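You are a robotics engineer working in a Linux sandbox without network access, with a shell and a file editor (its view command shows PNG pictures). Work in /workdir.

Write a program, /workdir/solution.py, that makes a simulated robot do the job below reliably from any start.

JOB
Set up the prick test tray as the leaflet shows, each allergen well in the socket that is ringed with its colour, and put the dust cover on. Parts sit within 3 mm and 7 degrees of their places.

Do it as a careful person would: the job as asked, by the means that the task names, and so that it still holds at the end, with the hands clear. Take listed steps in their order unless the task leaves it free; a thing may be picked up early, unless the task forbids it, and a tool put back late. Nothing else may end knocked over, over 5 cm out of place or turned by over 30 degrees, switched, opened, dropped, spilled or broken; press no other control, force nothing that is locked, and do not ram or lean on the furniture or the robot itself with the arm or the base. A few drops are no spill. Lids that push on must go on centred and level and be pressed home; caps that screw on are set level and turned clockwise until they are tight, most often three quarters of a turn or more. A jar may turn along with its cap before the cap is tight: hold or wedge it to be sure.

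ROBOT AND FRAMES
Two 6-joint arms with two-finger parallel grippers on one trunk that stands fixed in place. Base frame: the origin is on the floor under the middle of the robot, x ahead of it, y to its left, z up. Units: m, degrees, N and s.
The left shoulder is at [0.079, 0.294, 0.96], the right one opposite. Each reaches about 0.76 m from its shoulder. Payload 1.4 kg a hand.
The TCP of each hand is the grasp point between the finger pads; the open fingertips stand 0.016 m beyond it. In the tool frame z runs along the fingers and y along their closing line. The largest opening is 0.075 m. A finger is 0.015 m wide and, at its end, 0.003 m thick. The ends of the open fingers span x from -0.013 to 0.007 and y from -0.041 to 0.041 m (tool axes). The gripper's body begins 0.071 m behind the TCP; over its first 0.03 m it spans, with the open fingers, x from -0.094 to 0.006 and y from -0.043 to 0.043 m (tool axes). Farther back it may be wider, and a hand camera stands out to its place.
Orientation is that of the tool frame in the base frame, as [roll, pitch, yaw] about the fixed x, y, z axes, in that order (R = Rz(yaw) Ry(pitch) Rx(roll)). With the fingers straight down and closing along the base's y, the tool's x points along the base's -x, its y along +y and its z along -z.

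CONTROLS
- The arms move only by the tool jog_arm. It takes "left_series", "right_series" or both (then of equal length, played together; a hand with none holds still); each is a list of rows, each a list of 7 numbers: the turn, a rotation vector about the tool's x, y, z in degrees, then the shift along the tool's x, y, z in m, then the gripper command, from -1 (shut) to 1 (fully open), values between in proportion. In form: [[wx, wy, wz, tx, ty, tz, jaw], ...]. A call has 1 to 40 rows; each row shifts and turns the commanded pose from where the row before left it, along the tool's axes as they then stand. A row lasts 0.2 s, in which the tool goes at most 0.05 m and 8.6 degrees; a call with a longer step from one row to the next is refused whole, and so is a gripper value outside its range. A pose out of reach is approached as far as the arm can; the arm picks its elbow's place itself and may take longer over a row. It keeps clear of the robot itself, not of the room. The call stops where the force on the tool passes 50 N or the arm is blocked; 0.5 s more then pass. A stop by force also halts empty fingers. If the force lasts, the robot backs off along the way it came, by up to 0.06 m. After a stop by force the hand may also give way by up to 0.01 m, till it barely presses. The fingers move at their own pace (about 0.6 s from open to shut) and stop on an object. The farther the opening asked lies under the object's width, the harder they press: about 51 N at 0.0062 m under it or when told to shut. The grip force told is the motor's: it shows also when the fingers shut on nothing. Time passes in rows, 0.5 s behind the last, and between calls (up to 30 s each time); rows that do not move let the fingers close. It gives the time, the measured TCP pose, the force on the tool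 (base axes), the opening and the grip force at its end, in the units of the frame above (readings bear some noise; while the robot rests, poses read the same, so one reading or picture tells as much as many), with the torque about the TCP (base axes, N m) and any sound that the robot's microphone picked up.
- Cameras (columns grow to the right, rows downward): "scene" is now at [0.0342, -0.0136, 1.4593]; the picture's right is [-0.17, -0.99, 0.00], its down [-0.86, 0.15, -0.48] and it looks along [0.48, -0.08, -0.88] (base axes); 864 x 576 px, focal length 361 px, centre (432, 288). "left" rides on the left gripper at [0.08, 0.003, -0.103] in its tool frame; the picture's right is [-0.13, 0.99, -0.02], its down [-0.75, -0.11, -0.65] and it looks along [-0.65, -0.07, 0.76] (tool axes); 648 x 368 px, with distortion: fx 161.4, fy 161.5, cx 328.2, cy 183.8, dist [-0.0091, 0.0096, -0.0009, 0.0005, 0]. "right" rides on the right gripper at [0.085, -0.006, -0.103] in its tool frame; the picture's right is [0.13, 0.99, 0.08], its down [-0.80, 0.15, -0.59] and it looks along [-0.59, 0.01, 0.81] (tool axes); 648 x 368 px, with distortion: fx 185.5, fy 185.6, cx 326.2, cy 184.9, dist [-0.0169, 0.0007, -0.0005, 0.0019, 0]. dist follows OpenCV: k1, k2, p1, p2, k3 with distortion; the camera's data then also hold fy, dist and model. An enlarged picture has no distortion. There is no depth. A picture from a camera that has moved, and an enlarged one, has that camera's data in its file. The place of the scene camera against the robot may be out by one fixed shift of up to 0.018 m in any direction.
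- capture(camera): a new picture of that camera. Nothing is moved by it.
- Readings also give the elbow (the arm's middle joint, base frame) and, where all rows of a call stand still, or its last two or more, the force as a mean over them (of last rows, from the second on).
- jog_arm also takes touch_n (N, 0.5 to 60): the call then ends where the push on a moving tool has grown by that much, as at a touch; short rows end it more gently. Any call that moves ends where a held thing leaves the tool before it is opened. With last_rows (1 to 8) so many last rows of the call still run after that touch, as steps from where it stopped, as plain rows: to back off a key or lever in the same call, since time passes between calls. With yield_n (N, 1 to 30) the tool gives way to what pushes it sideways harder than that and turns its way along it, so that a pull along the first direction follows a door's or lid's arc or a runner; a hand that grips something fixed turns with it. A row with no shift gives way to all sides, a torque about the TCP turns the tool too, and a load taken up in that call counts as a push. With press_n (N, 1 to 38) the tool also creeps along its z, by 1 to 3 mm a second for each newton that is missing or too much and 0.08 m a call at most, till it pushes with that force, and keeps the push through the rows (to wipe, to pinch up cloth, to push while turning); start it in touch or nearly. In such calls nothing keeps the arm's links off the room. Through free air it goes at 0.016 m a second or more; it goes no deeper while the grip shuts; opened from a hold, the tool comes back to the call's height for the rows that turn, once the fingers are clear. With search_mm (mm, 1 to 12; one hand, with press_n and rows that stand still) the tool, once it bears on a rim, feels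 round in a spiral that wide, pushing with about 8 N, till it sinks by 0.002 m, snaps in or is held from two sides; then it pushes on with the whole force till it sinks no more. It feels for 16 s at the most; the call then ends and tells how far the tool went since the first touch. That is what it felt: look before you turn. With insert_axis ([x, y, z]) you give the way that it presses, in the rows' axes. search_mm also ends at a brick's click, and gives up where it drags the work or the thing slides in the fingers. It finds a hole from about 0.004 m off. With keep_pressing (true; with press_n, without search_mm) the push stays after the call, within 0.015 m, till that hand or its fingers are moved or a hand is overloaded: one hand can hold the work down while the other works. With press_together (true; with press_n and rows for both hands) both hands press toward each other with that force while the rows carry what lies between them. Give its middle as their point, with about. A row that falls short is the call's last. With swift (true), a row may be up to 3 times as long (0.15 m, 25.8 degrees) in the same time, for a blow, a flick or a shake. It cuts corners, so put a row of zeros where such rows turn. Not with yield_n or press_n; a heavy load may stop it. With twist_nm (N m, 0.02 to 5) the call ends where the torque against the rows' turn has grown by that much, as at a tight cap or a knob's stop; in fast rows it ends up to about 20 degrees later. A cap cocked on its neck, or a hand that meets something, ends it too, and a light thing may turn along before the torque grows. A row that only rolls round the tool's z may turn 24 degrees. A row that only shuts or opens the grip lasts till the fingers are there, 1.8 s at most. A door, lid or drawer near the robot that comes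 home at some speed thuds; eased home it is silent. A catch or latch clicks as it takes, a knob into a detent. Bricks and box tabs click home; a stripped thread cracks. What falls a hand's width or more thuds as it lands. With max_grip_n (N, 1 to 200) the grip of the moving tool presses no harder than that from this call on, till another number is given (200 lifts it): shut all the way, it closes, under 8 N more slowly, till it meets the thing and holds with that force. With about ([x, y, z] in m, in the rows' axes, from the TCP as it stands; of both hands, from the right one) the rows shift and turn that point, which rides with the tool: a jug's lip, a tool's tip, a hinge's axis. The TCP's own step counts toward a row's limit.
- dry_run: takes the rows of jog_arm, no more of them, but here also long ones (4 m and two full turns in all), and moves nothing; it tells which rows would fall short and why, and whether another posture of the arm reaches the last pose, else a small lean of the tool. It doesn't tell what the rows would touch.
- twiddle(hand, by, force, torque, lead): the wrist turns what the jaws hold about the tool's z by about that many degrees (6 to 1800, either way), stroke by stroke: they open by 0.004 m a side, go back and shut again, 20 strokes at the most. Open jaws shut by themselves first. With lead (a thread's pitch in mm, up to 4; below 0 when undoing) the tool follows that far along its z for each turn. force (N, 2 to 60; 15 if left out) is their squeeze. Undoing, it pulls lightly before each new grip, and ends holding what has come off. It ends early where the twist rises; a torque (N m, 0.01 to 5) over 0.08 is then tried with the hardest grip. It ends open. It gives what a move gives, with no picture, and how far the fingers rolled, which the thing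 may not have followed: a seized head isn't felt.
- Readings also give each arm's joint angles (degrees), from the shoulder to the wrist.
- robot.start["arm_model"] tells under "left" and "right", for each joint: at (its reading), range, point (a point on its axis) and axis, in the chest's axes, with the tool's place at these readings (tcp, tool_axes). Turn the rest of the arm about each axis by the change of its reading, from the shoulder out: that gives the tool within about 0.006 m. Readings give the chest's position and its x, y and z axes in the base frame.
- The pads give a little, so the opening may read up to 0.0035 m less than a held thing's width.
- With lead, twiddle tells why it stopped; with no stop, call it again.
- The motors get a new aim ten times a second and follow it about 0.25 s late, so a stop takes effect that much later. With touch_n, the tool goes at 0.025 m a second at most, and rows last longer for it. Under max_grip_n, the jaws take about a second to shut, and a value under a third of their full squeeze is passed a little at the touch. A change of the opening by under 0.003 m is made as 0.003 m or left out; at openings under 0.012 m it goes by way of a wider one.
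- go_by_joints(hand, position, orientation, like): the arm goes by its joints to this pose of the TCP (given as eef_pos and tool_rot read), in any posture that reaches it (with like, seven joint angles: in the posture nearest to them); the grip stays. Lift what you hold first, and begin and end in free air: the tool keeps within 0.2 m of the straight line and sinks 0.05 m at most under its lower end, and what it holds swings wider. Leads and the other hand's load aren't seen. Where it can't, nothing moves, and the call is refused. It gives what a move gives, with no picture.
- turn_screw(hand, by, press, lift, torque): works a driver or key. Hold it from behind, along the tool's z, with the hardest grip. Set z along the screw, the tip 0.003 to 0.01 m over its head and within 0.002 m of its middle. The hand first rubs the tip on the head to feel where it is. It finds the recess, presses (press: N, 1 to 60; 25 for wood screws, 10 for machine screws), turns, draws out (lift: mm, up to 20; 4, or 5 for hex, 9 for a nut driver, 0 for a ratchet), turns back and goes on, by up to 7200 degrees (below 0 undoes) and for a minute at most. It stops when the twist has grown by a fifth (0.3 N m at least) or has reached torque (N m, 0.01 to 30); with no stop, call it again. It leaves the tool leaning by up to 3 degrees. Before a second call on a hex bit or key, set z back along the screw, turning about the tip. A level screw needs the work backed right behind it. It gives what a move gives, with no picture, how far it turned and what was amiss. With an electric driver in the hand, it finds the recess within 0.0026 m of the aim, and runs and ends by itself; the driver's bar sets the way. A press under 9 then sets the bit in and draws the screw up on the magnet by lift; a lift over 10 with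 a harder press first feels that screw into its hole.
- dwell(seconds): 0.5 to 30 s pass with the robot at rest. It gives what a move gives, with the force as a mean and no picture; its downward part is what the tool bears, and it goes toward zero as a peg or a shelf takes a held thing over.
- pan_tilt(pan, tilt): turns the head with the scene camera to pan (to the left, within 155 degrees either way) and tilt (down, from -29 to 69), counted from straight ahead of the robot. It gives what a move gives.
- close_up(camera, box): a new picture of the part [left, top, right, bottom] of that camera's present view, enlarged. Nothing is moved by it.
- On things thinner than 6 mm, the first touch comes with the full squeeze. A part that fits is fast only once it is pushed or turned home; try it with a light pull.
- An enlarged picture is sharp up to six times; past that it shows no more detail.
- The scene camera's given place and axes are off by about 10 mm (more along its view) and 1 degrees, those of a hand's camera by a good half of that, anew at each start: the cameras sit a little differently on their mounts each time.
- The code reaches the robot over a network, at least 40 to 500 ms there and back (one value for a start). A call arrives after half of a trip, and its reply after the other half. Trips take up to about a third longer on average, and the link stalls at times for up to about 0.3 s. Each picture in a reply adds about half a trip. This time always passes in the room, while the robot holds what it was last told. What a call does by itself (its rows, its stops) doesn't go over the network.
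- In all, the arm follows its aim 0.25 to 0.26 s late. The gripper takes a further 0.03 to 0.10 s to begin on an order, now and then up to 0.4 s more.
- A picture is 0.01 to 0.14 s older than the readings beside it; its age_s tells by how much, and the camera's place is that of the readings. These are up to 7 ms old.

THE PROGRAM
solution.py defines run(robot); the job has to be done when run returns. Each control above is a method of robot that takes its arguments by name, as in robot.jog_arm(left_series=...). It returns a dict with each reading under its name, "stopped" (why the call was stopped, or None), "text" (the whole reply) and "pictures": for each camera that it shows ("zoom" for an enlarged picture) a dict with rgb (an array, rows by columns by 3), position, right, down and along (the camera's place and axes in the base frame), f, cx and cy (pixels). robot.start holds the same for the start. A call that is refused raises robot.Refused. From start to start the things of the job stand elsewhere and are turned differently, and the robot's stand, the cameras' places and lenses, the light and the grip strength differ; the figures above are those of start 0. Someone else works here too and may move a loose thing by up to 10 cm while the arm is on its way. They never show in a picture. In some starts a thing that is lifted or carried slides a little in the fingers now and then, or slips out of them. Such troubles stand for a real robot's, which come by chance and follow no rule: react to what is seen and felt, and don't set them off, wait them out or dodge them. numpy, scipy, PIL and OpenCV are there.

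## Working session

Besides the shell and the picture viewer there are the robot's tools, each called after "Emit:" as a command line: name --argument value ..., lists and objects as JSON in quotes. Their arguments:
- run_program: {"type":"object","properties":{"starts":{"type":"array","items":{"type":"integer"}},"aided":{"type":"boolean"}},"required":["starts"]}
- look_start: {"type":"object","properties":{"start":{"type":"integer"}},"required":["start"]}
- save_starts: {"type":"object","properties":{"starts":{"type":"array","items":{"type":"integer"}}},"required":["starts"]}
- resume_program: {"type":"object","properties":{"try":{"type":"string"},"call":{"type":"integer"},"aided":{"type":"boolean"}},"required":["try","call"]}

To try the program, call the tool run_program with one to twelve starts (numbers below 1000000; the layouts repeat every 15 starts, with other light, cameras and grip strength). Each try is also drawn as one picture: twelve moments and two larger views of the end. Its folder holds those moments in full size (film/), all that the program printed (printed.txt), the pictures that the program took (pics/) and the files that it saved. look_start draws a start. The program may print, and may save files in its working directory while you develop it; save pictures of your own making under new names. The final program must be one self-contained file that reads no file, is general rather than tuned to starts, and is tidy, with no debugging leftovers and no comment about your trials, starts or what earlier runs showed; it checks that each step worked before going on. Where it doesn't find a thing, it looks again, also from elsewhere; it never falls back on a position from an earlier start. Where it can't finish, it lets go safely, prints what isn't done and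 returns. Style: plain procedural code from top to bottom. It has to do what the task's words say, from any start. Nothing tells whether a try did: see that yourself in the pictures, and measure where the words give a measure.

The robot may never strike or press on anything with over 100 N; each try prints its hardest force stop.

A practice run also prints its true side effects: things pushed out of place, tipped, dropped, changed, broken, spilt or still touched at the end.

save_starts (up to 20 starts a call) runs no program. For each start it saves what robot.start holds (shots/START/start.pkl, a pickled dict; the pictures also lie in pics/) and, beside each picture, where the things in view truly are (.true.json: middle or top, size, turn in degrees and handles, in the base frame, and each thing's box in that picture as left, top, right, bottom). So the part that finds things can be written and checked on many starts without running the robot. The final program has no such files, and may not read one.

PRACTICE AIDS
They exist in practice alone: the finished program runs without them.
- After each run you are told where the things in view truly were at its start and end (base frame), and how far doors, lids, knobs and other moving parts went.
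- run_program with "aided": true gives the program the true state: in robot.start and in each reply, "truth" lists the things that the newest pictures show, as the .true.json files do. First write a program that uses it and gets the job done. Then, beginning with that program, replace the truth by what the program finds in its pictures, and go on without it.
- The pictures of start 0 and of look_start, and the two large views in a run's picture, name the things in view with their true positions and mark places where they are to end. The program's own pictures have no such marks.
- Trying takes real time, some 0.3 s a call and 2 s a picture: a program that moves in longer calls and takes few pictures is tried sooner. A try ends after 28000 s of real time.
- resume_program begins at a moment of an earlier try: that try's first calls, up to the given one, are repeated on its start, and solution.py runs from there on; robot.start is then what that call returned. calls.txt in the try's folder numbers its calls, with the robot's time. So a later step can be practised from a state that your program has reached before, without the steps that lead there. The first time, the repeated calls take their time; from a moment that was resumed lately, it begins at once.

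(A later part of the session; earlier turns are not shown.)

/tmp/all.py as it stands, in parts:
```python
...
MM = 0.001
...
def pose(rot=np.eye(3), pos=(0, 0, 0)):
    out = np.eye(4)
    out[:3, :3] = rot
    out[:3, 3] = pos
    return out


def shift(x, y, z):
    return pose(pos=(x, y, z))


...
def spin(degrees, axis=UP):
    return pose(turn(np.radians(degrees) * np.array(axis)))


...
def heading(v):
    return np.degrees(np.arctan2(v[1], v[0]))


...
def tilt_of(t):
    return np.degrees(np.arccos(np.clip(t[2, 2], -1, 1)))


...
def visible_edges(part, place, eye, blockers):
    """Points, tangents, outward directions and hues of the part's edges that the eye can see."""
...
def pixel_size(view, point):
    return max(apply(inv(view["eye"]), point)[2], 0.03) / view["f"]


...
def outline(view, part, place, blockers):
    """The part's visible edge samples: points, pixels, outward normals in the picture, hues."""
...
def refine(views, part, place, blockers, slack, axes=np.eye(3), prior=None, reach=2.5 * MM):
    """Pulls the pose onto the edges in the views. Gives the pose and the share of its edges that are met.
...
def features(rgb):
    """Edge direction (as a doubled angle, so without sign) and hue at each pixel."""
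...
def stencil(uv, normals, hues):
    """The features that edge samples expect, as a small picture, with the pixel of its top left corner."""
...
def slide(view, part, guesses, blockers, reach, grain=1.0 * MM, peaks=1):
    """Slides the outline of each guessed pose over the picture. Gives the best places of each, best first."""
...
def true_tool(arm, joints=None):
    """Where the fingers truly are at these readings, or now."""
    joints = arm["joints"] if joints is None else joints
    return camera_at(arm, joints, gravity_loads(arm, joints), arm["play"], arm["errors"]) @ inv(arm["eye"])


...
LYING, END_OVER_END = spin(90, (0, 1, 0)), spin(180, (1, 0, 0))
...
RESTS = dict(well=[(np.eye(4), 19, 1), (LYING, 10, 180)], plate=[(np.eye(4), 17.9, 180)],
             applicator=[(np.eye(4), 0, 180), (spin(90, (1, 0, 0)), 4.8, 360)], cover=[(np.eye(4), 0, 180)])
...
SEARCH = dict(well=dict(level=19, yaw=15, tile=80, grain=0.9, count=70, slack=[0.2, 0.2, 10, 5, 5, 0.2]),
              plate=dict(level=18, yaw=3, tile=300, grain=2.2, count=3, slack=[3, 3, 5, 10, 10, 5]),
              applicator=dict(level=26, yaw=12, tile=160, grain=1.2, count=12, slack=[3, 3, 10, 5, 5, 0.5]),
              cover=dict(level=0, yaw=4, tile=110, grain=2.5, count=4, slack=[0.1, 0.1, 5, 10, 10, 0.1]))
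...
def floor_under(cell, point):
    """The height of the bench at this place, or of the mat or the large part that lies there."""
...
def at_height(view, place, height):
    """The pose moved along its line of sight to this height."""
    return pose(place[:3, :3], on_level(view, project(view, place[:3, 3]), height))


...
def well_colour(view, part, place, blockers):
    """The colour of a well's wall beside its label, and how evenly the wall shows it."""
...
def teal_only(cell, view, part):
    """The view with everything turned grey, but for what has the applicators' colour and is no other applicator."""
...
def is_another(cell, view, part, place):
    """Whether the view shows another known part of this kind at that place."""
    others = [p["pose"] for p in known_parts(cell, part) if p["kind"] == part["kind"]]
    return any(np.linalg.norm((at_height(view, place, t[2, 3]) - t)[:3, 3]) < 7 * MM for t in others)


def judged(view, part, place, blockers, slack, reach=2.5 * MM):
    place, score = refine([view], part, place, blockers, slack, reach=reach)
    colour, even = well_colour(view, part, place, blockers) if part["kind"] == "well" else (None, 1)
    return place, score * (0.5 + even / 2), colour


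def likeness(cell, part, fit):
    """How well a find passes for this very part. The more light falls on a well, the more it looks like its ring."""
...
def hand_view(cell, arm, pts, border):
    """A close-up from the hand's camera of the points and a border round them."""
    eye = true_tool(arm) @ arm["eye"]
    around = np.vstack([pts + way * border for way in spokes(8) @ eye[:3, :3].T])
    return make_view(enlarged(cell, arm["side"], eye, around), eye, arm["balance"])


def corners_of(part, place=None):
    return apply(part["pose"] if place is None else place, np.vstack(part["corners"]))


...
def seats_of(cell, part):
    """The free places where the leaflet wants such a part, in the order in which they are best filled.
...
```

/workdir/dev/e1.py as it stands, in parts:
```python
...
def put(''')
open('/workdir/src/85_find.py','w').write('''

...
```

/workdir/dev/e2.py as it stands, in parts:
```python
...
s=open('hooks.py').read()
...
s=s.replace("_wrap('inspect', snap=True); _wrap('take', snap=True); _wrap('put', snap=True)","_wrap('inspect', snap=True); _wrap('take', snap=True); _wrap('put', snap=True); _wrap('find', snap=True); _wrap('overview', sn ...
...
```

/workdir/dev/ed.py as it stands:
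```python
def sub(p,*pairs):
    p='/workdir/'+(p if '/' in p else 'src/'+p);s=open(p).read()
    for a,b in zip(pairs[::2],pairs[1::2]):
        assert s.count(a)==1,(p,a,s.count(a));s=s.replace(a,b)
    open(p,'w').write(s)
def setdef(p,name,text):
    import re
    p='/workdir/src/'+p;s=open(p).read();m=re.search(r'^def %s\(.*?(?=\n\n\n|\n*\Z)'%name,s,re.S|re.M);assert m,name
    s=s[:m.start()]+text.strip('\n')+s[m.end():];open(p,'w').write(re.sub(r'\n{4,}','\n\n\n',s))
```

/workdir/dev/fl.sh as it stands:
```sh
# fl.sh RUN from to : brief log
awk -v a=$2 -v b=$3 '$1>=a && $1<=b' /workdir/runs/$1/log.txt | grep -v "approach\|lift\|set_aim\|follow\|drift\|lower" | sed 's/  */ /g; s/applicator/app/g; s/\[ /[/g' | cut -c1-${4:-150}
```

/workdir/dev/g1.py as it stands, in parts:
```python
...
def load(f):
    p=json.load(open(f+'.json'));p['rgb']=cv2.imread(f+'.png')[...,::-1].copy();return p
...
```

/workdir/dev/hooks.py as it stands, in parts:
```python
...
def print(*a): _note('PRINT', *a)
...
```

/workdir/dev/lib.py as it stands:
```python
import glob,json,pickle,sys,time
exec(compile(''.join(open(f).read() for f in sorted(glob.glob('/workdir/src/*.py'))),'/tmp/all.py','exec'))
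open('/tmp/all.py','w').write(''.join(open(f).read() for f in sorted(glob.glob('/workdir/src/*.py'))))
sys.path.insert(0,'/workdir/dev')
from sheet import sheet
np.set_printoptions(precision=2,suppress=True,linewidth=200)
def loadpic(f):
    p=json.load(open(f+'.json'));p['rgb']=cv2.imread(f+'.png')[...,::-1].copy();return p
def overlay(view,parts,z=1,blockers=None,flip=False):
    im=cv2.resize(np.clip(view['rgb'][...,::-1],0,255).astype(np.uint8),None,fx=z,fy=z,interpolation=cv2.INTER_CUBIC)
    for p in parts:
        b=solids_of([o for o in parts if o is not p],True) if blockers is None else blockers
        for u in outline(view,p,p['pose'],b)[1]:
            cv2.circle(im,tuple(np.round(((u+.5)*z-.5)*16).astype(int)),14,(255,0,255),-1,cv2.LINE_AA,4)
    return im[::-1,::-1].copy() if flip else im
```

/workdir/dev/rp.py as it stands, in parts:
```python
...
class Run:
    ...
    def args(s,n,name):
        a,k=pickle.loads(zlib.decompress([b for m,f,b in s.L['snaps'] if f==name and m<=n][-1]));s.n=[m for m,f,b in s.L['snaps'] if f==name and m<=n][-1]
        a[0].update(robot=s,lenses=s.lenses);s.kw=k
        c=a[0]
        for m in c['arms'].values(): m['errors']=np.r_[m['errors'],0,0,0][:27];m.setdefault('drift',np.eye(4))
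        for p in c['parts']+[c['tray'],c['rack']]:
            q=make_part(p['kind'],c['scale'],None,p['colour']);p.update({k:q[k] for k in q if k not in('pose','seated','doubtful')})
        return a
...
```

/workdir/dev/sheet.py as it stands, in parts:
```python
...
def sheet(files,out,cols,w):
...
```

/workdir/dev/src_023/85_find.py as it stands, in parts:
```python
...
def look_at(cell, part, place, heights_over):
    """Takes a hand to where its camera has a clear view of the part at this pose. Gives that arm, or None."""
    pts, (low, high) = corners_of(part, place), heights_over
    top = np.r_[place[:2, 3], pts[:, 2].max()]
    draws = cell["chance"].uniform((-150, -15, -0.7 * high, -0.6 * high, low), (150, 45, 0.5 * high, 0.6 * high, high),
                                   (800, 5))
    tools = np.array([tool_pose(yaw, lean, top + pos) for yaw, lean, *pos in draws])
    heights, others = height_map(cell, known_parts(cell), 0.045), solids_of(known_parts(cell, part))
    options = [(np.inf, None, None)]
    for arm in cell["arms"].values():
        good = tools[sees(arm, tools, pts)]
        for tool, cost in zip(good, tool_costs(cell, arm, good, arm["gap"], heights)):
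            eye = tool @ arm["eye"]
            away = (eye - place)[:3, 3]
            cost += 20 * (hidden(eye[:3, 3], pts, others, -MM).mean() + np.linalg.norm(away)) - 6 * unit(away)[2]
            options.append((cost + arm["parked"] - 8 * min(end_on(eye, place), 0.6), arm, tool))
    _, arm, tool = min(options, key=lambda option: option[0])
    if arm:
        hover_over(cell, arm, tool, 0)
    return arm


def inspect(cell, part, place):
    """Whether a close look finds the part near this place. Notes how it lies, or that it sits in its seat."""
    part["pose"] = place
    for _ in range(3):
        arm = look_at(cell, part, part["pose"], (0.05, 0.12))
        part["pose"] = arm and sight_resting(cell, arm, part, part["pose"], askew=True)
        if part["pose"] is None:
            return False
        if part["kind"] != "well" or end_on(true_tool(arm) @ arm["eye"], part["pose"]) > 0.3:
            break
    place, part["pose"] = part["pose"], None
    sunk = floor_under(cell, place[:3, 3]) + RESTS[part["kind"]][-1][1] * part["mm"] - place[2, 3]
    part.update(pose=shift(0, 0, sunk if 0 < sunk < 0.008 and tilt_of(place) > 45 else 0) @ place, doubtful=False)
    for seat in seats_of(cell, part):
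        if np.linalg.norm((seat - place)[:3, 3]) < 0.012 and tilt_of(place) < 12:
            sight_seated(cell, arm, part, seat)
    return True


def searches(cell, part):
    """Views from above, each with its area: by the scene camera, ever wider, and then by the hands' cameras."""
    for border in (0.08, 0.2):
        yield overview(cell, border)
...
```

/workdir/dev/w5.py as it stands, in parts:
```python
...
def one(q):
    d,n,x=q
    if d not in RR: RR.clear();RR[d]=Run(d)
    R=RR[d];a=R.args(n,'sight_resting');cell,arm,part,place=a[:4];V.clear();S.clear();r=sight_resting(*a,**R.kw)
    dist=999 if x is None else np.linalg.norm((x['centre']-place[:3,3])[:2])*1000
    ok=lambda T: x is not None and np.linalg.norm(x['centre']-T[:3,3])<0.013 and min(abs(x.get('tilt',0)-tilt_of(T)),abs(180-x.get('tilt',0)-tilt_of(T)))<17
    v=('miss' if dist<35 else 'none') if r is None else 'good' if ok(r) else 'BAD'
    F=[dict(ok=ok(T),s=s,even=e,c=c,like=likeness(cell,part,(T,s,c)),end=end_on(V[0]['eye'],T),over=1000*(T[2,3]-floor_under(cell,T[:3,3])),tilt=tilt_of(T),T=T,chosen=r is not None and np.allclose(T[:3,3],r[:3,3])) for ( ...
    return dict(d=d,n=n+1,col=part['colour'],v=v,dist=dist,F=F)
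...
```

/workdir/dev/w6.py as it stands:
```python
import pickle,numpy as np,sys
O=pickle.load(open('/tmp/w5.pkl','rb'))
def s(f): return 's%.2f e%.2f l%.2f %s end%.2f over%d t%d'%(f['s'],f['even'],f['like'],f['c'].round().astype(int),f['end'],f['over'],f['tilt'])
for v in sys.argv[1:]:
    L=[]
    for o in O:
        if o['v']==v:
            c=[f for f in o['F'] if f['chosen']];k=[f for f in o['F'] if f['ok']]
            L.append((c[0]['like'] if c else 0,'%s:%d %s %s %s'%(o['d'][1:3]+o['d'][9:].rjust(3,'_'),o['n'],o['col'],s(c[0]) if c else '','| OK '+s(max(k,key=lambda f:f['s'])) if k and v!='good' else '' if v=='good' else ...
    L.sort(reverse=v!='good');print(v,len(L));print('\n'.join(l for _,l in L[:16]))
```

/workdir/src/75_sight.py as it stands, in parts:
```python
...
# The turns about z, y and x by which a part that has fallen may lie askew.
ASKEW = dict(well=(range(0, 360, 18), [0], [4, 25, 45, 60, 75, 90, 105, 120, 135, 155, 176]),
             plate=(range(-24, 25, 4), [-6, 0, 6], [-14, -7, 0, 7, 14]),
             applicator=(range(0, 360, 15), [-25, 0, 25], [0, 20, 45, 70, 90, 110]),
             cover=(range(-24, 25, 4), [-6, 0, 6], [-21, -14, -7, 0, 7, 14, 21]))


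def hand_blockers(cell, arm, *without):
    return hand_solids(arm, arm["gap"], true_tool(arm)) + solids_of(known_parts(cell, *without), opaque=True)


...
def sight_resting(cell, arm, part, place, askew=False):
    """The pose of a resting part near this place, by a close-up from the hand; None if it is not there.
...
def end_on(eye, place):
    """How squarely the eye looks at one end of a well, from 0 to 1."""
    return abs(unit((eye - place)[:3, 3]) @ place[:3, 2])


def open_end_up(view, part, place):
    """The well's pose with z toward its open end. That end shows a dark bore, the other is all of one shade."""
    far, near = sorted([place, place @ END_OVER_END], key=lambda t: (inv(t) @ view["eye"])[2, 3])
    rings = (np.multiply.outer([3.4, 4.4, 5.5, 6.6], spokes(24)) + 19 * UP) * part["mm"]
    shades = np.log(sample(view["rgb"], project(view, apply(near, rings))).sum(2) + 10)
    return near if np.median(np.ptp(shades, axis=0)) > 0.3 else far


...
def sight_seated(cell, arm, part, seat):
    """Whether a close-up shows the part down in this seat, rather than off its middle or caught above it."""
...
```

View /tmp/a.png

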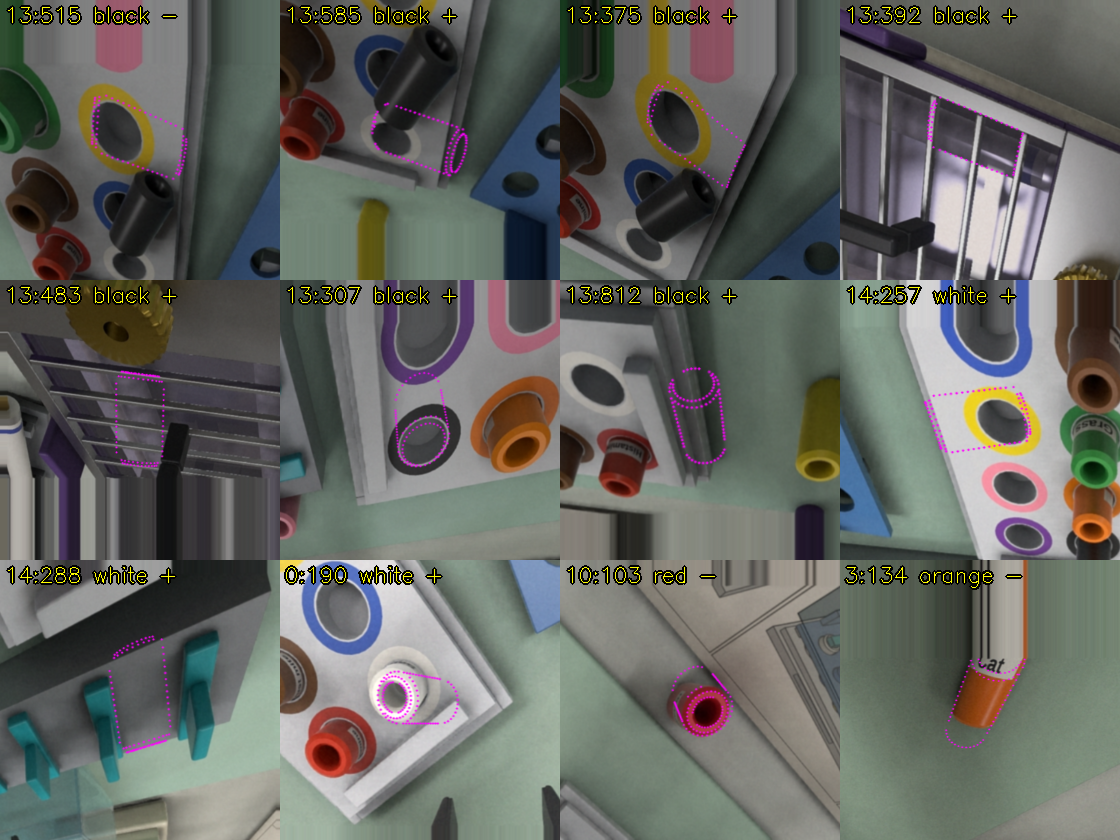

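```bash
cd /workdir/dev; cp src_023/75_sight.py ../src/75_sight.py; python3 - <<'E'
from ed import *
setdef('75_sight.py','sight_resting','''def sight_resting(cell, arm, part, place, askew=False):
    """The pose of a resting part near this place, by a close-up from the hand; None if it is not there.

    With askew, it may be farther off and turned any way."""
    kind, reach = part["kind"], 0.045 if askew else 0.02
    view, blockers = hand_view(cell, arm, corners_of(part, place), reach), hand_blockers(cell, arm, part)
    lean = 6 if askew or tilt_of(place) > 1 else 0.5
    view = teal_only(cell, view, part) if kind == "applicator" and lean > 1 else view
    if askew:
        turns = [spin(heading(place[:, 0]) + yaw) @ spin(pitch, (0, 1, 0)) @ spin(roll, (1, 0, 0))
                 for yaw, pitch, roll in itertools.product(*ASKEW[kind])]
    else:
        turns = [spin(k * SEARCH[kind]["yaw"] * 0.7) @ place for k in (0, -1, 1)]
        turns += [place @ END_OVER_END] * (kind == "well")
    guesses = [at_height(view, pose(t[:3, :3], place[:3, 3]), place[2, 3] + k * 0.28 * reach)
               for t in turns for k in (0, -1, 1)]
    starts = (t for t in slide(view, part, guesses, blockers, reach, SEARCH[kind]["grain"] * MM if askew else MM, 3)
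              if not is_another(cell, view, part, t))
    starts = well_starts(cell, view, part, starts, blockers) if askew and kind == "well" else starts
    slack, fits = [lean, lean, 0.1 if kind == "well" and lean < 1 else 10, 8, 8, 5], []
    for start in itertools.islice(starts, 24 if askew else 6):
        start = refine([view], part, start, blockers, slack, reach=2.5 * SEARCH[kind]["grain"] * MM)[0]
        found, score, colour = judged(view, part, start, blockers, slack)
        shown, whole = (len(visible_edges(part, found, view["eye"][:3, 3], solids)[0]) for solids in (blockers, []))
        score *= min(2 * shown / whole, 1) * (0.7 if askew and not telling(view["eye"], part, found) else 1)
        if kind != "well" or -0.005 < found[2, 3] - floor_under(cell, found[:3, 3]) < 0.04:
            fits.append((found, score, colour))
    best = max(fits, key=lambda fit: likeness(cell, part, fit), default=None)
    if best is None or likeness(cell, part, best) < (0.45 if askew else 0.35):
        return None
    found = best[0]
    if kind == "well" and end_on(view["eye"], found) > 0.3:
        return open_end_up(view, part, found)
    return found @ END_OVER_END if kind == "well" and found[:, 2] @ place[:, 2] < 0 else found


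def well_starts(cell, view, part, places, blockers):
    """Those of a well's poses at which the view shows its colour evenly, and only a few at any one spot."""
    spots = []
    for place in places:
        spot = at_height(view, place, cell["tray"]["pose"][2, 3])[:3, 3]
        if sum(np.linalg.norm(spot - other) < 8 * MM for other in spots) < 5:
            colour, even = well_colour(view, part, place, blockers)
            if likeness(cell, part, (place, 0.3 * even, colour)) > 0.1:
                spots.append(spot)
                yield place


def telling(eye, part, place):
    """Whether the view tells this part from other things. A well looks like a socket or a box, except at a slant."""
    return part["kind"] != "well" or 0.3 < end_on(eye, place) < 0.9
''')
E
sed -i 's/like=likeness(cell,part,(T,s,c))/like=likeness(cell,part,(T,s*(1 if telling(V[0]["eye"],part,T) else .7),c))/' w5.py
time python3 w5.py;  python3 w6.py BAD miss;  python3 w6.py good | head -8
```

```text
Counter({'good': 50, 'none': 42, 'BAD': 13, 'miss': 11})
BAD 13
23_13:179 brown s0.73 e1.00 l0.66 [65 45 26] end0.55 over4 t91 | OK s0.68 e0.87 l0.66 [66 47 29] end0.52 over11 t89
23_14:349 white s0.50 e0.93 l0.58 [143 143 139] end0.79 over35 t179 | OK s0.47 e0.90 l0.57 [165 163 155] end0.77 over7 t72
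23_13:725 black s0.56 e1.00 l0.56 [41 39 43] end0.31 over30 t82 d424
23_12:78 red s0.56 e0.87 l0.55 [121  35  41] end0.87 over3 t18 | OK s0.54 e0.66 l0.26 [135  72  76] end0.99 over10 t39
23_13:392 black s0.69 e0.87 l0.51 [64 61 66] end0.13 over37 t77 d420
23__2:128 brown s0.44 e0.90 l0.50 [86 60 47] end0.70 over31 t90 | OK s0.41 e1.00 l0.35 [87 61 43] end0.96 over16 t117
23_13:812 black s0.45 e1.00 l0.50 [53 58 53] end0.73 over18 t88 d74
23_13:298 black s0.59 e0.92 l0.49 [62 61 60] end0.99 over10 t135 d99
23__2:119 brown s0.44 e1.00 l0.49 [91 63 44] end0.89 over6 t156 | OK s0.39 e1.00 l0.30 [85 59 39] end0.98 over1 t121
23_14:257 white s0.62 e0.87 l0.48 [160 161 163] end0.09 over1 t67 d79
23_13:680 black s0.50 e1.00 l0.47 [83 80 72] end0.72 over-2 t137 d461
23_13:316 black s0.58 e1.00 l0.46 [47 47 47] end1.00 over37 t27 d102
23_13:389 black s0.47 e1.00 l0.46 [82 79 72] end0.89 over10 t131 d421
miss 11
23__3:134 orange  d27
23__2:96 brown  | OK s0.28 e0.41 l0.28 [69 44 35] end0.61 over4 t57
23_14:375 white  d7
23_14:223 white  d21
23_13:803 black  d34
23_13:800 black  d20
23_13:653 black  d28
23_13:548 black  d34
23_13:515 black  d4
23_10:289 yellow  | OK s0.68 e0.81 l0.38 [188 150  26] end0.09 over6 t88
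19__1:79 brown  | OK s0.50 e0.73 l0.42 [65 41 23] end0.51 over6 t84
good 50
23_13:601 black s0.42 e0.68 l0.45 [36 36 36] end0.31 over17 t92 
23_10:103 red s0.69 e0.76 l0.51 [116  36  37] end1.00 over16 t11 
23_13:641 black s0.70 e0.98 l0.51 [33 34 34] end0.11 over9 t92 
23_13:93 red s0.62 e0.78 l0.53 [135  40  25] end0.57 over9 t91 
23_13:77 red s0.57 e0.67 l0.53 [142  48  32] end0.66 over7 t89 
19__6:193 green s0.71 e1.00 l0.54 [45 91 48] end0.20 over10 t66 
19__1:126 brown s0.59 e0.69 l0.54 [84 54 29] end0.54 over5 t88 
real	4m23.567s
user	8m32.149s
sys	0m0.429s
```

```bash
cd /workdir/dev; python3 - <<'E'
from ed import *
sub('75_sight.py','''    starts = (t for t in slide(view, part, guesses, blockers, reach, SEARCH[kind]["grain"] * MM if askew else MM, 3)
              if not is_another(cell, view, part, t))
''','''    grain = max(SEARCH[kind]["grain"], 1.5 * askew) * MM
    starts = (t for t in slide(view, part, guesses, blockers, reach, grain if askew else MM, 3)
              if not is_another(cell, view, part, t))
''','''reach=2.5 * SEARCH[kind]["grain"] * MM)[0]''','''reach=2.5 * grain)[0]''',
'''well=(range(0, 360, 18), [0], [4, 25, 45, 60, 75, 90, 105, 120, 135, 155, 176])''','''well=(range(0, 360, 12), [0], [4, 18, 32, 46, 60, 75, 90, 105, 120, 135, 155, 176])''')
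E
time python3 w5.py;  python3 w6.py BAD miss;  python3 w6.py good | head -8
```

```text
Counter({'good': 44, 'none': 40, 'miss': 23, 'BAD': 9})
BAD 9
23_13:307 black s0.53 e1.00 l0.59 [45 45 45] end0.88 over-1 t178 d101
23_13:392 black s0.71 e0.87 l0.53 [67 64 69] end0.10 over37 t75 d420
23_13:557 black s0.47 e1.00 l0.52 [65 67 69] end0.36 over-2 t96 d65
23_13:812 black s0.42 e1.00 l0.50 [61 62 60] end0.78 over32 t87 d74
23_13:316 black s0.63 e1.00 l0.49 [71 72 74] end1.00 over0 t157 d102
23_13:298 black s0.53 e0.95 l0.47 [67 67 66] end0.98 over14 t43 d99
23_14:257 white s0.61 e0.87 l0.47 [160 161 163] end0.09 over1 t67 d79
23_13:529 black s0.45 e0.97 l0.46 [64 61 57] end0.79 over0 t138 d422
23_13:389 black s0.47 e1.00 l0.46 [82 79 72] end0.89 over10 t131 d421
miss 23
23__3:134 orange  d27
23__2:96 brown  d14
23__2:128 brown  d26
23_14:375 white  d7
23_14:223 white  d21
23_14:214 white  d5
23_13:803 black  d34
23_13:800 black  d20
23_13:781 black  d4
23_13:653 black  d28
23_13:638 black  d28
23_13:601 black  d20
23_13:585 black  d5
23_13:548 black  d34
23_13:526 black  d5
23_13:515 black  d4
good 44
23_10:165 orange s0.59 e0.93 l0.47 [221 105  33] end0.32 over4 t80 
23_13:641 black s0.70 e0.96 l0.50 [34 34 34] end0.13 over9 t91 
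23_14:323 white s0.64 e1.00 l0.52 [153 148 141] end0.03 over9 t122 
23_13:574 black s0.45 e0.64 l0.52 [64 66 66] end0.44 over18 t99 
23_10:103 red s0.70 e0.80 l0.53 [122  38  41] end1.00 over13 t14 
23_13:93 red s0.63 e0.78 l0.53 [135  41  25] end0.57 over9 t91 
19__6:193 green s0.71 e1.00 l0.54 [45 90 48] end0.20 over10 t66 
real	4m49.622s
user	9m25.100s
sys	0m0.340s
```

```bash
cd /workdir/dev; cat > q.py <<'E'
from rp import *
ims=[]
for d,n,n0 in (('023_start13',515,282),('023_start2',96,None),('019_start1',79,None)):
    R=Run(d)
    O=[o for o in pickle.load(open('/tmp/w5.pkl','rb')) if o['d']==d and abs(o['n']-n)<(400 if n0 else 30)];T=max([f for o in O for f in o['F'] if f['ok'] and o['col']==[q for q in O if q['n']==n][0]['col']],key=lambda f:f['s'])['T']
    a=R.args(n-1,'sight_resting');cell,arm,part,place=a[:4];v=hand_view(cell,arm,corners_of(part,place),.045);bl=hand_blockers(cell,arm,part)
    f=max([judged(v,part,refine([v],part,s,bl,[6,6,10,8,8,5])[0],bl,[6,6,10,8,8,5]) for s in slide(v,part,[T],bl,0.02,0.9*MM,3)],key=lambda f:f[1]);T=f[0]
    print(d,n,'true score %.2f'%f[1],'end %.2f'%end_on(v['eye'],T),'dz %.0f'%(1000*(T-place)[2,3]),'dist %.0f'%(1000*np.linalg.norm((v['eye']-T)[:3,3])),'n',len(outline(v,part,T,bl)[0]),len(outline(v,part,T,[])[0]), 'guess n',[len(outline(v,part,at_height(v,pose(T[:3,:3],place[:3,3]),place[2,3]+k*.0126),bl)[0]) for k in (-1,0,1)])
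    for grain in (.9,1.5):
        size=pixel_size(v,T[:3,3]);zoom=min(1,size/grain/MM);F=features(cv2.resize(v['rgb'],None,fx=zoom,fy=zoom,interpolation=cv2.INTER_AREA))
        def sc(T):
            pts,uv,nn,h=outline(v,part,T,bl);sh,(x,y)=stencil((uv+.5)*zoom-.5+6,nn,h);return (np.pad(F,((6,6),(6,6),(0,0)))[y:y+sh.shape[0],x:x+sh.shape[1]]*sh).sum()
        G=[at_height(v,pose((spin(y)@spin(r,(1,0,0)))[:3,:3],place[:3,3]),place[2,3]+k*.0126) for y in range(0,360,18) for r in ASKEW['well'][2] for k in (0,-1,1)]
        S=slide(v,part,G,bl,.045,grain*MM,3)
        near=[i for i,s in enumerate(S) if np.linalg.norm((at_height(v,s,T[2,3])-T)[:3,3])<.005 and abs(s[:,2]@T[:,2])>.95]
        print('   grain',grain,'true slide %.2f'%sc(T),'top',[('%.2f/%.2f'%(sc(S[i]),end_on(v['eye'],S[i]))) for i in (0,10,50,200)],'near ranks',near[:4],['%.2f'%sc(S[i]) for i in near[:4]])
    im=overlay(v,[dict(part,pose=T)],1);ims.append(cv2.resize(im,(440,250)))
sheet(ims,'/tmp/a.png',3,440)
E
python3 q.py
```

```text
023_start13 515 true score 0.75 end 0.62 dz 1 dist 167 n 115 115 guess n [63, 115, 115]
   grain 0.9 true slide 0.47 top ['0.49/0.96', '0.44/1.00', '0.32/0.48', '0.44/0.95'] near ranks [267, 743, 822, 875] ['0.39', '0.33', '0.32', '0.32']Traceback (most recent call last):
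  File "/workdir/dev/q.py", line 16, in <module>
    print('   grain',grain,'true slide %.2f'%sc(T),'top',[('%.2f/%.2f'%(sc(S[i]),end_on(v['eye'],S[i]))) for i in (0,10,50,200)],'near ranks',near[:4],['%.2f'%sc(S[i]) for i in near[:4]])
                                                                        ~~^^^^^^
  File "/workdir/dev/q.py", line 12, in sc
    pts,uv,nn,h=outline(v,part,T,bl);sh,(x,y)=stencil((uv+.5)*zoom-.5+6,nn,h);return (np.pad(F,((6,6),(6,6),(0,0)))[y:y+sh.shape[0],x:x+sh.shape[1]]*sh).sum()
                                              ~~~~~~~^^^^^^^^^^^^^^^^^^^^^^^^
  File "/tmp/all.py", line 348, in stencil
    corner = np.floor(uv.min(0)).astype(int) - 3
                      ~~~~~~^^^
    return umr_minimum(a, axis, None, out, keepdims, initial, where)
ValueError: zero-size array to reduction operation minimum which has no identity
```

View /tmp/a.png

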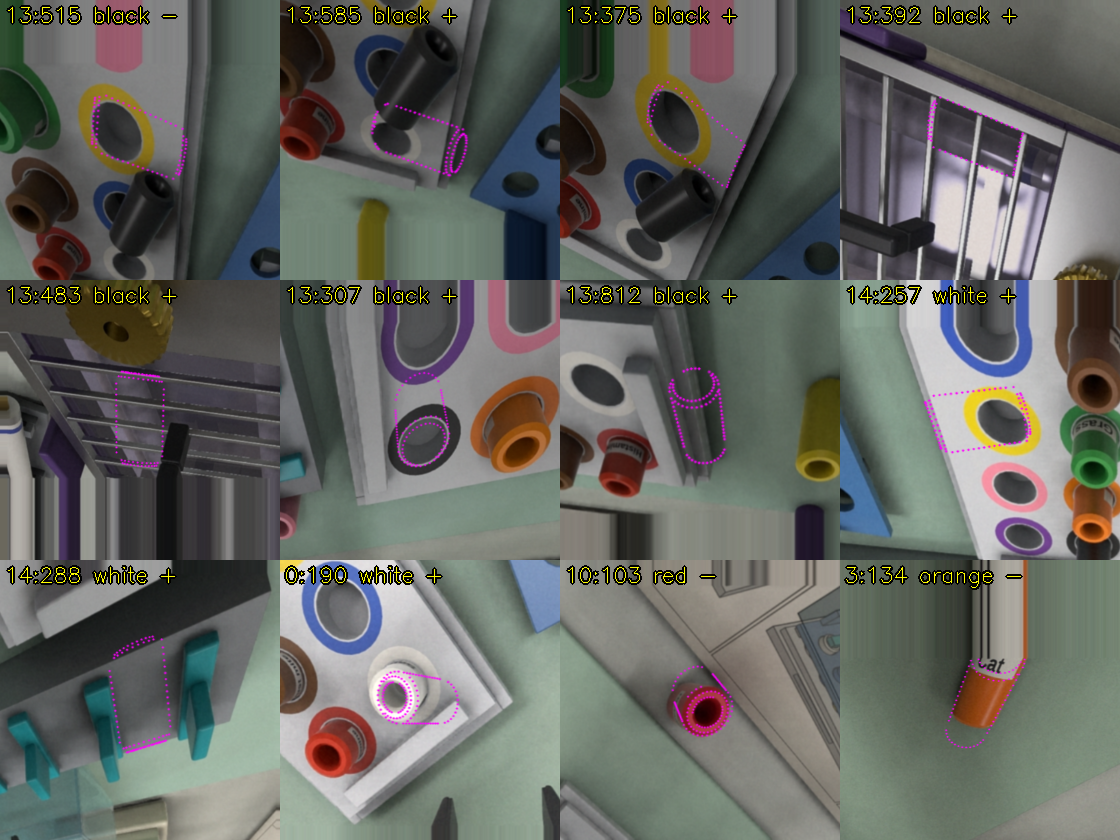

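```bash
cd /workdir/dev; python3 - <<'E'
from ed import *
sub('75_sight.py','''well=(range(0, 360, 12), [0], [4, 18, 32, 46, 60, 75, 90, 105, 120, 135, 155, 176])''','''well=(range(0, 360, 18), [0], [4, 25, 45, 60, 75, 90, 105, 120, 135, 155, 176])''')
setdef('75_sight.py','well_starts','''def likely_poses(cell, view, part, place, turns, blockers, reach, grain):
    """Distinct poses near this place, so turned, at which the view may show the part; the likeliest come first."""
    guesses, given = [at_height(view, pose(t[:3, :3], place[:3, 3]), place[2, 3] + k * 0.28 * reach)
                      for t in turns for k in (0, -1, 1)], []
    for found in slide(view, part, guesses, blockers, reach, grain, 3):
        level = at_height(view, found, place[2, 3])
        if part["kind"] == "well" and len(turns) > 4:
            colour, even = well_colour(view, part, found, blockers)
            if likeness(cell, part, (found, 0.3 * even, colour)) < 0.02 or any(
                    np.linalg.norm((level - t)[:3, 3]) < 6 * MM and level[:, 2] @ t[:, 2] > 0.92 for t in given):
                continue
        if not is_another(cell, view, part, found):
            given.append(level)
            yield found
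''')
setdef('75_sight.py','sight_resting','''def sight_resting(cell, arm, part, place, askew=False):
    """The pose of a resting part near this place, by a close-up from the hand; None if it is not there.

    With askew, it may be farther off and turned any way."""
    kind, reach, grain = part["kind"], 0.045 if askew else 0.02, SEARCH[part["kind"]]["grain"] * MM
    view, blockers = hand_view(cell, arm, corners_of(part, place), reach), hand_blockers(cell, arm, part)
    lean = 6 if askew or tilt_of(place) > 1 else 0.5
    view = teal_only(cell, view, part) if kind == "applicator" and lean > 1 else view
    turns = [spin(k * SEARCH[kind]["yaw"] * 0.7) @ place for k in (0, -1, 1)] + [place @ END_OVER_END] * (kind == "well")
    starts = list(itertools.islice(likely_poses(cell, view, part, place, turns, blockers, 0.02, MM), 6))
    if askew:
        turns = [spin(heading(place[:, 0]) + yaw) @ spin(pitch, (0, 1, 0)) @ spin(roll, (1, 0, 0))
                 for yaw, pitch, roll in itertools.product(*ASKEW[kind])]
        starts += itertools.islice(likely_poses(cell, view, part, place, turns, [] if kind == "well" else blockers, reach, grain), 24)
    slack, fits = [lean, lean, 0.1 if kind == "well" and lean < 1 else 10, 8, 8, 5], []
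    for start in starts:
        start = refine([view], part, start, blockers, slack, reach=2.5 * grain)[0]
        found, score, colour = judged(view, part, start, blockers, slack)
        shown, whole = (len(visible_edges(part, found, view["eye"][:3, 3], solids)[0]) for solids in (blockers, []))
        score *= min(2 * shown / whole, 1) * (0.75 if askew and not telling(view["eye"], part, found) else 1)
        if kind != "well" or -0.005 < found[2, 3] - floor_under(cell, found[:3, 3]) < 0.04:
            fits.append((found, score, colour))
    best = max(fits, key=lambda fit: likeness(cell, part, fit), default=None)
    if best is None or likeness(cell, part, best) < (0.45 if askew else 0.35):
        return None
    found = best[0]
    if kind == "well" and end_on(view["eye"], found) > 0.3:
        return open_end_up(view, part, found)
    return found @ END_OVER_END if kind == "well" and found[:, 2] @ place[:, 2] < 0 else found
''')
E
sed -i 's/else .7)/else .75)/' w5.py
time python3 w5.py;  python3 w6.py BAD miss;  python3 w6.py good | head -10
```

```text
Counter({'good': 56, 'none': 42, 'BAD': 13, 'miss': 5})
BAD 13
23_13:725 black s0.56 e1.00 l0.56 [41 39 43] end0.31 over30 t82 d424
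23_13:800 black s0.47 e0.80 l0.55 [68 67 66] end0.61 over26 t4 d20
23_13:392 black s0.69 e0.87 l0.55 [64 61 66] end0.13 over37 t77 d420
23_14:349 white s0.47 e0.97 l0.53 [135 135 134] end0.78 over34 t179 | OK s0.56 e1.00 l0.51 [194 194 185] end0.96 over7 t46
23_13:803 black s0.48 e0.93 l0.50 [29 31 31] end0.34 over7 t112 d34
23_12:78 red s0.51 e0.88 l0.49 [124  35  42] end0.69 over-3 t43 | OK s0.40 e0.49 l0.12 [136  79  81] end0.96 over10 t43
23_13:298 black s0.53 e0.95 l0.49 [67 67 66] end0.99 over14 t44 d99
23_13:389 black s0.50 e1.00 l0.48 [76 73 65] end0.77 over2 t138 d421
23_14:293 white s0.50 e1.00 l0.48 [103 105 107] end0.41 over-2 t67 d216
23_13:680 black s0.50 e1.00 l0.47 [83 80 72] end0.72 over-2 t137 d461
23_13:601 black s0.40 e0.80 l0.47 [56 57 58] end0.63 over2 t86 d20
23_14:400 white s0.40 e0.93 l0.46 [157 155 155] end0.82 over16 t157 d144
23_13:716 black s0.67 e0.95 l0.45 [110 111 108] end0.02 over38 t38 d467
miss 5
23__3:134 orange  d27
23__2:96 brown  | OK s0.23 e0.48 l0.17 [73 46 36] end0.26 over5 t81
23_13:653 black  d28
23_13:548 black  d34
23_10:289 yellow  | OK s0.68 e0.81 l0.41 [188 150  26] end0.09 over6 t88
good 56
23__2:128 brown s0.42 e0.83 l0.47 [89 62 44] end0.47 over15 t73 
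19__6:182 green s0.47 e0.83 l0.47 [38 83 41] end0.71 over22 t116 
23_13:77 red s0.58 e0.67 l0.54 [141  48  32] end0.66 over7 t90 
23_10:103 red s0.71 e0.80 l0.54 [117  34  36] end1.00 over16 t12 
23_14:323 white s0.63 e1.00 l0.55 [141 144 135] end0.00 over10 t55 
23_13:93 red s0.63 e0.78 l0.55 [129  41  26] end0.58 over9 t90 
22__8:115 brown s0.59 e0.86 l0.57 [79 54 34] end0.56 over6 t84 
19__6:193 green s0.71 e1.00 l0.57 [45 91 48] end0.20 over10 t66 
23_14:268 white s0.50 e0.93 l0.58 [168 164 156] end0.78 over14 t70 
real	3m30.657s
user	6m45.827s
sys	0m0.304s
```

```bash
cd /workdir/dev; python3 - <<'E'
from ed import *
sub('85_find.py','''            options.append((cost + arm["parked"] - 8 * min(end_on(eye, place), 0.6), arm, tool))
''','''            cost += np.interp(end_on(eye, place), [0, 0.6, 0.78, 1], [5, 0, 0, 4 * (part["kind"] == "well")])
            options.append((cost + arm["parked"], arm, tool))
''')
setdef('85_find.py','inspect','''def inspect(cell, part, place):
    """Whether a close look finds the part near this place. Notes how it lies, or that it sits in its seat.

    Wells are easily mistaken, so two looks in a row have to agree on one."""
    for _ in range(4):
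        part["pose"] = before = place
        arm = look_at(cell, part, before, (0.05, 0.12))
        part["pose"], place = None, arm and sight_resting(cell, arm, part, before, askew=True)
        if place is None:
            return False
        alike = np.linalg.norm((place - before)[:3, 3]) < 0.015 and abs(place[:, 2] @ before[:, 2]) > 0.93
        if part["kind"] != "well" or alike and telling(true_tool(arm) @ arm["eye"], part, place):
            break
    else:
        return False
    sunk = floor_under(cell, place[:3, 3]) + RESTS[part["kind"]][-1][1] * part["mm"] - place[2, 3]
    part.update(pose=shift(0, 0, sunk if 0 < sunk < 0.008 and tilt_of(place) > 45 else 0) @ place, doubtful=False)
    for seat in seats_of(cell, part):
        if np.linalg.norm((seat - place)[:3, 3]) < 0.012 and tilt_of(place) < 12:
            sight_seated(cell, arm, part, seat)
    return True
''')
setdef('75_sight.py','likely_poses','''def likely_poses(cell, view, part, place, turns, blockers, reach, grain):
    """Poses near this place, turned in one of these ways, at which the view may show the part; likeliest first."""
    guesses = [at_height(view, pose(t[:3, :3], place[:3, 3]), place[2, 3] + k * 0.28 * reach)
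               for t in turns for k in (0, -1, 1)]
    return (t for t in slide(view, part, guesses, blockers, reach, grain, 3) if not is_another(cell, view, part, t))


def askew_poses(cell, view, part, place, blockers):
    """Likely poses of a part that has fallen. Those of a well differ from each other and show its colour."""
    well, grain, given = part["kind"] == "well", SEARCH[part["kind"]]["grain"] * MM, []
    turns = [spin(heading(place[:, 0]) + yaw) @ spin(pitch, (0, 1, 0)) @ spin(roll, (1, 0, 0))
             for yaw, pitch, roll in itertools.product(*ASKEW[part["kind"]])]
    for found in likely_poses(cell, view, part, place, turns, [] if well else blockers, ASKEW_REACH, grain):
        level = at_height(view, found, place[2, 3])
        colour, even = well_colour(view, part, found, []) if well else (None, 1)
        if likeness(cell, part, (found, 0.3 * even, colour)) > 0.02 and not any(
                well and np.linalg.norm((level - t)[:3, 3]) < 6 * MM and level[:, 2] @ t[:, 2] > 0.92 for t in given):
            given.append(level)
            yield found
''')
sub('75_sight.py','''    kind, reach, grain = part["kind"], 0.045 if askew else 0.02, SEARCH[part["kind"]]["grain"] * MM
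''','''    kind, reach = part["kind"], ASKEW_REACH if askew else 0.02
''','''    turns = [spin(k * SEARCH[kind]["yaw"] * 0.7) @ place for k in (0, -1, 1)] + [place @ END_OVER_END] * (kind == "well")
''','''    turns = [spin(k * SEARCH[kind]["yaw"] * 0.7) @ place for k in (0, -1, 1)]
    turns += [place @ END_OVER_END] * (kind == "well")
''','''        turns = [spin(heading(place[:, 0]) + yaw) @ spin(pitch, (0, 1, 0)) @ spin(roll, (1, 0, 0))
                 for yaw, pitch, roll in itertools.product(*ASKEW[kind])]
        starts += itertools.islice(likely_poses(cell, view, part, place, turns, [] if kind == "well" else blockers, reach, grain), 24)
''','''        starts += itertools.islice(askew_poses(cell, view, part, place, blockers), 24)
''','reach=2.5 * grain)[0]','reach=2.5 * SEARCH[kind]["grain"] * MM)[0]',
'''[-21, -14, -7, 0, 7, 14, 21]))
''','''[-21, -14, -7, 0, 7, 14, 21]))
ASKEW_REACH = 0.045
''')
E
sed -n 1,95p ../src/75_sight.py | tail -62; sh fl.sh 023_start10 500 1200 130 | grep -v 'follow\|approach\|lift\|lower\|hold \|set_aim' | awk 'NR<=70'
```

```text
def sight_resting(cell, arm, part, place, askew=False):
    """The pose of a resting part near this place, by a close-up from the hand; None if it is not there.

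    With askew, it may be farther off and turned any way."""
    kind, reach = part["kind"], ASKEW_REACH if askew else 0.02
    view, blockers = hand_view(cell, arm, corners_of(part, place), reach), hand_blockers(cell, arm, part)
    lean = 6 if askew or tilt_of(place) > 1 else 0.5
    view = teal_only(cell, view, part) if kind == "applicator" and lean > 1 else view
    turns = [spin(k * SEARCH[kind]["yaw"] * 0.7) @ place for k in (0, -1, 1)]
    turns += [place @ END_OVER_END] * (kind == "well")
    starts = list(itertools.islice(likely_poses(cell, view, part, place, turns, blockers, 0.02, MM), 6))
    if askew:
        starts += itertools.islice(askew_poses(cell, view, part, place, blockers), 24)
    slack, fits = [lean, lean, 0.1 if kind == "well" and lean < 1 else 10, 8, 8, 5], []
    for start in starts:
        start = refine([view], part, start, blockers, slack, reach=2.5 * SEARCH[kind]["grain"] * MM)[0]
        found, score, colour = judged(view, part, start, blockers, slack)
        shown, whole = (len(visible_edges(part, found, view["eye"][:3, 3], solids)[0]) for solids in (blockers, []))
        score *= min(2 * shown / whole, 1) * (0.75 if askew and not telling(view["eye"], part, found) else 1)
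        if kind != "well" or -0.005 < found[2, 3] - floor_under(cell, found[:3, 3]) < 0.04:
            fits.append((found, score, colour))
    best = max(fits, key=lambda fit: likeness(cell, part, fit), default=None)
    if best is None or likeness(cell, part, best) < (0.45 if askew else 0.35):
        return None
    found = best[0]
    if kind == "well" and end_on(view["eye"], found) > 0.3:
        return open_end_up(view, part, found)
    return found @ END_OVER_END if kind == "well" and found[:, 2] @ place[:, 2] < 0 else found


def likely_poses(cell, view, part, place, turns, blockers, reach, grain):
    """Poses near this place, turned in one of these ways, at which the view may show the part; likeliest first."""
    guesses = [at_height(view, pose(t[:3, :3], place[:3, 3]), place[2, 3] + k * 0.28 * reach)
               for t in turns for k in (0, -1, 1)]
    return (t for t in slide(view, part, guesses, blockers, reach, grain, 3) if not is_another(cell, view, part, t))


def askew_poses(cell, view, part, place, blockers):
    """Likely poses of a part that has fallen. Those of a well differ from each other and show its colour."""
    well, grain, given = part["kind"] == "well", SEARCH[part["kind"]]["grain"] * MM, []
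    turns = [spin(heading(place[:, 0]) + yaw) @ spin(pitch, (0, 1, 0)) @ spin(roll, (1, 0, 0))
             for yaw, pitch, roll in itertools.product(*ASKEW[part["kind"]])]
    for found in likely_poses(cell, view, part, place, turns, [] if well else blockers, ASKEW_REACH, grain):
        level = at_height(view, found, place[2, 3])
        colour, even = well_colour(view, part, found, []) if well else (None, 1)
        if likeness(cell, part, (found, 0.3 * even, colour)) > 0.02 and not any(
                well and np.linalg.norm((level - t)[:3, 3]) < 6 * MM and level[:, 2] @ t[:, 2] > 0.92 for t in given):
            given.append(level)
            yield found


def telling(eye, part, place):
    """Whether the view tells this part from other things. A well looks like a socket or a box, except at a slant."""
    return part["kind"] != "well" or 0.3 < end_on(eye, place) < 0.9


def end_on(eye, place):
    """How squarely the eye looks at one end of a well, from 0 to 1."""
    return abs(unit((eye - place)[:3, 3]) @ place[:3, 2])

 505 seated tray=0.75 appl=0.65 [-2. -0.5 -0. -0.1 -0.4 0.5]
 505 == app right 3/20>95/20 w23 c0.1 0.13 t=1225
 509 resting appl=0.81 [-0.6 0.4 0.3 -0.4 -0.3 -0.4]
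 511 grip 22.20 F [0.7 0. 1.3]
 513 FAULT app [405.9 -144. 844.8]
 516 PRINT app: it slipped out of the fingers
 521 INSPECT appl=0.29 None right [404.6 -143.7 803.4] t3 TRUE [421. -169. 778.] t0
 529 candidates app 11 4.42
 532 INSPECT appl=0.56 [-1.3 3.5 9.8 -32.4 -2.7 -5. ] right [350.3 -130.8 766.9] t111 TRUE [344. -127. 768.] t113
 532 == app NOPLAN 0.14 t=1285
 532 == app left -124/-3>0/-30 w26 c6.3 stopover t90 1.86 t=1285
 538 resting appl=0.72 [-2.5 -0.7 3.8 -2.6 1.9 -0.7]
 542 grip 5.60 F [0. 1.4 2.3]
 543 PRINT app: the fingers did not close on it
 550 INSPECT appl=0.77 [2.1 6.9 -11. -49.6 106. 97.2] right [352.4 -123.9 755.9] t17 TRUE [352. -121. 766.] t110
 550 == app right 119/-3>-84/-20 w23 c0.8 1.76 t=1347
 554 resting appl=0.71 [0.4 2.1 -1.9 4.3 0.2 -2.6]
 556 grip 4.80 F [0.6 0.9 -0.2]
 557 PRINT app: the fingers did not close on it
 562 INSPECT appl=0.72 [0.5 27.3 -1.5 75.9 -10.6 -104.1] right [352.9 -96.6 754.4] t81 TRUE [347. -96. 756.] t95
 562 == app right 107/6>-45/-15 w26 c5.5 stopover t90 1.69 t=1378
 566 resting appl=0.58 [-3.8 6. -9.7 -6.9 -9.1 3.7]
 566 PRINT app: it does not lie as it was seen
 571 INSPECT appl=0.71 [3.4 0.1 -3.2 -8.2 -22.2 -1.9] right [356.3 -96.5 753.9] t100 TRUE [347. -96. 756.] t95
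 571 == app NOPLAN 0.15 t=1404
 571 == app NOPLAN 0.16 t=1404
 571 == PICKUP None
 571 == app right 6/20>95/20 w23 c0.1 0.15 t=1404
 575 resting appl=0.77 [-0.7 -0.3 0.5 -0.3 -0.1 0.5]
 577 grip 22.60 F [0.3 0.3 1.8]
 589 seated tray=0.71 appl=0.74 [-1.4 -1.5 -0.2 -0.3 -0.4 -0.1]
 589 == app right 7/30>95/30 w23 c0.3 0.15 t=1443
 593 resting appl=0.76 [-1.1 0.1 -0.6 -0.5 0.3 -1. ]
 595 grip 22.20 F [-1.2 -0.2 1. ]
 610 seated tray=0.73 appl=0.64 [0.4 -0.3 0. 0.1 0.4 -0.2]
 618 survey 1.27 [('red', '[444. 52. 777.]t1'), ('brow', '[448. 17. 777.]t0'), ('gree', '[452. -17. 777.]t1'), ('oran', '[455. -52
 621 INSPECT appl=0.72 [-0. -1.6 -2.3 -8.1 2.6 -0.4] right [356.3 -98.1 754.8] t95 TRUE [347. -96. 756.] t95
 621 == app NOPLAN 0.12 t=1507
 621 == app NOPLAN 0.11 t=1507
 621 == PICKUP None
 629 survey 1.47 [('red', '[444. 52. 777.]t1'), ('brow', '[448. 17. 777.]t0'), ('gree', '[452. -17. 777.]t1'), ('oran', '[455. -52
 632 INSPECT appl=0.73 [-3.5 0.6 -0.9 6.3 1.6 -0.2] right [352.9 -97.5 756.2] t95 TRUE [347. -96. 756.] t95
 632 == app NOPLAN 0.09 t=1534
 632 == app NOPLAN 0.09 t=1534
 632 == PICKUP None
 640 survey 1.38 [('red', '[444. 52. 777.]t1'), ('brow', '[448. 17. 777.]t0'), ('gree', '[452. -17. 777.]t1'), ('oran', '[455. -52
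 640 PRINT Not seated: app
 640 PRINT Not done: apps, dust cover
```

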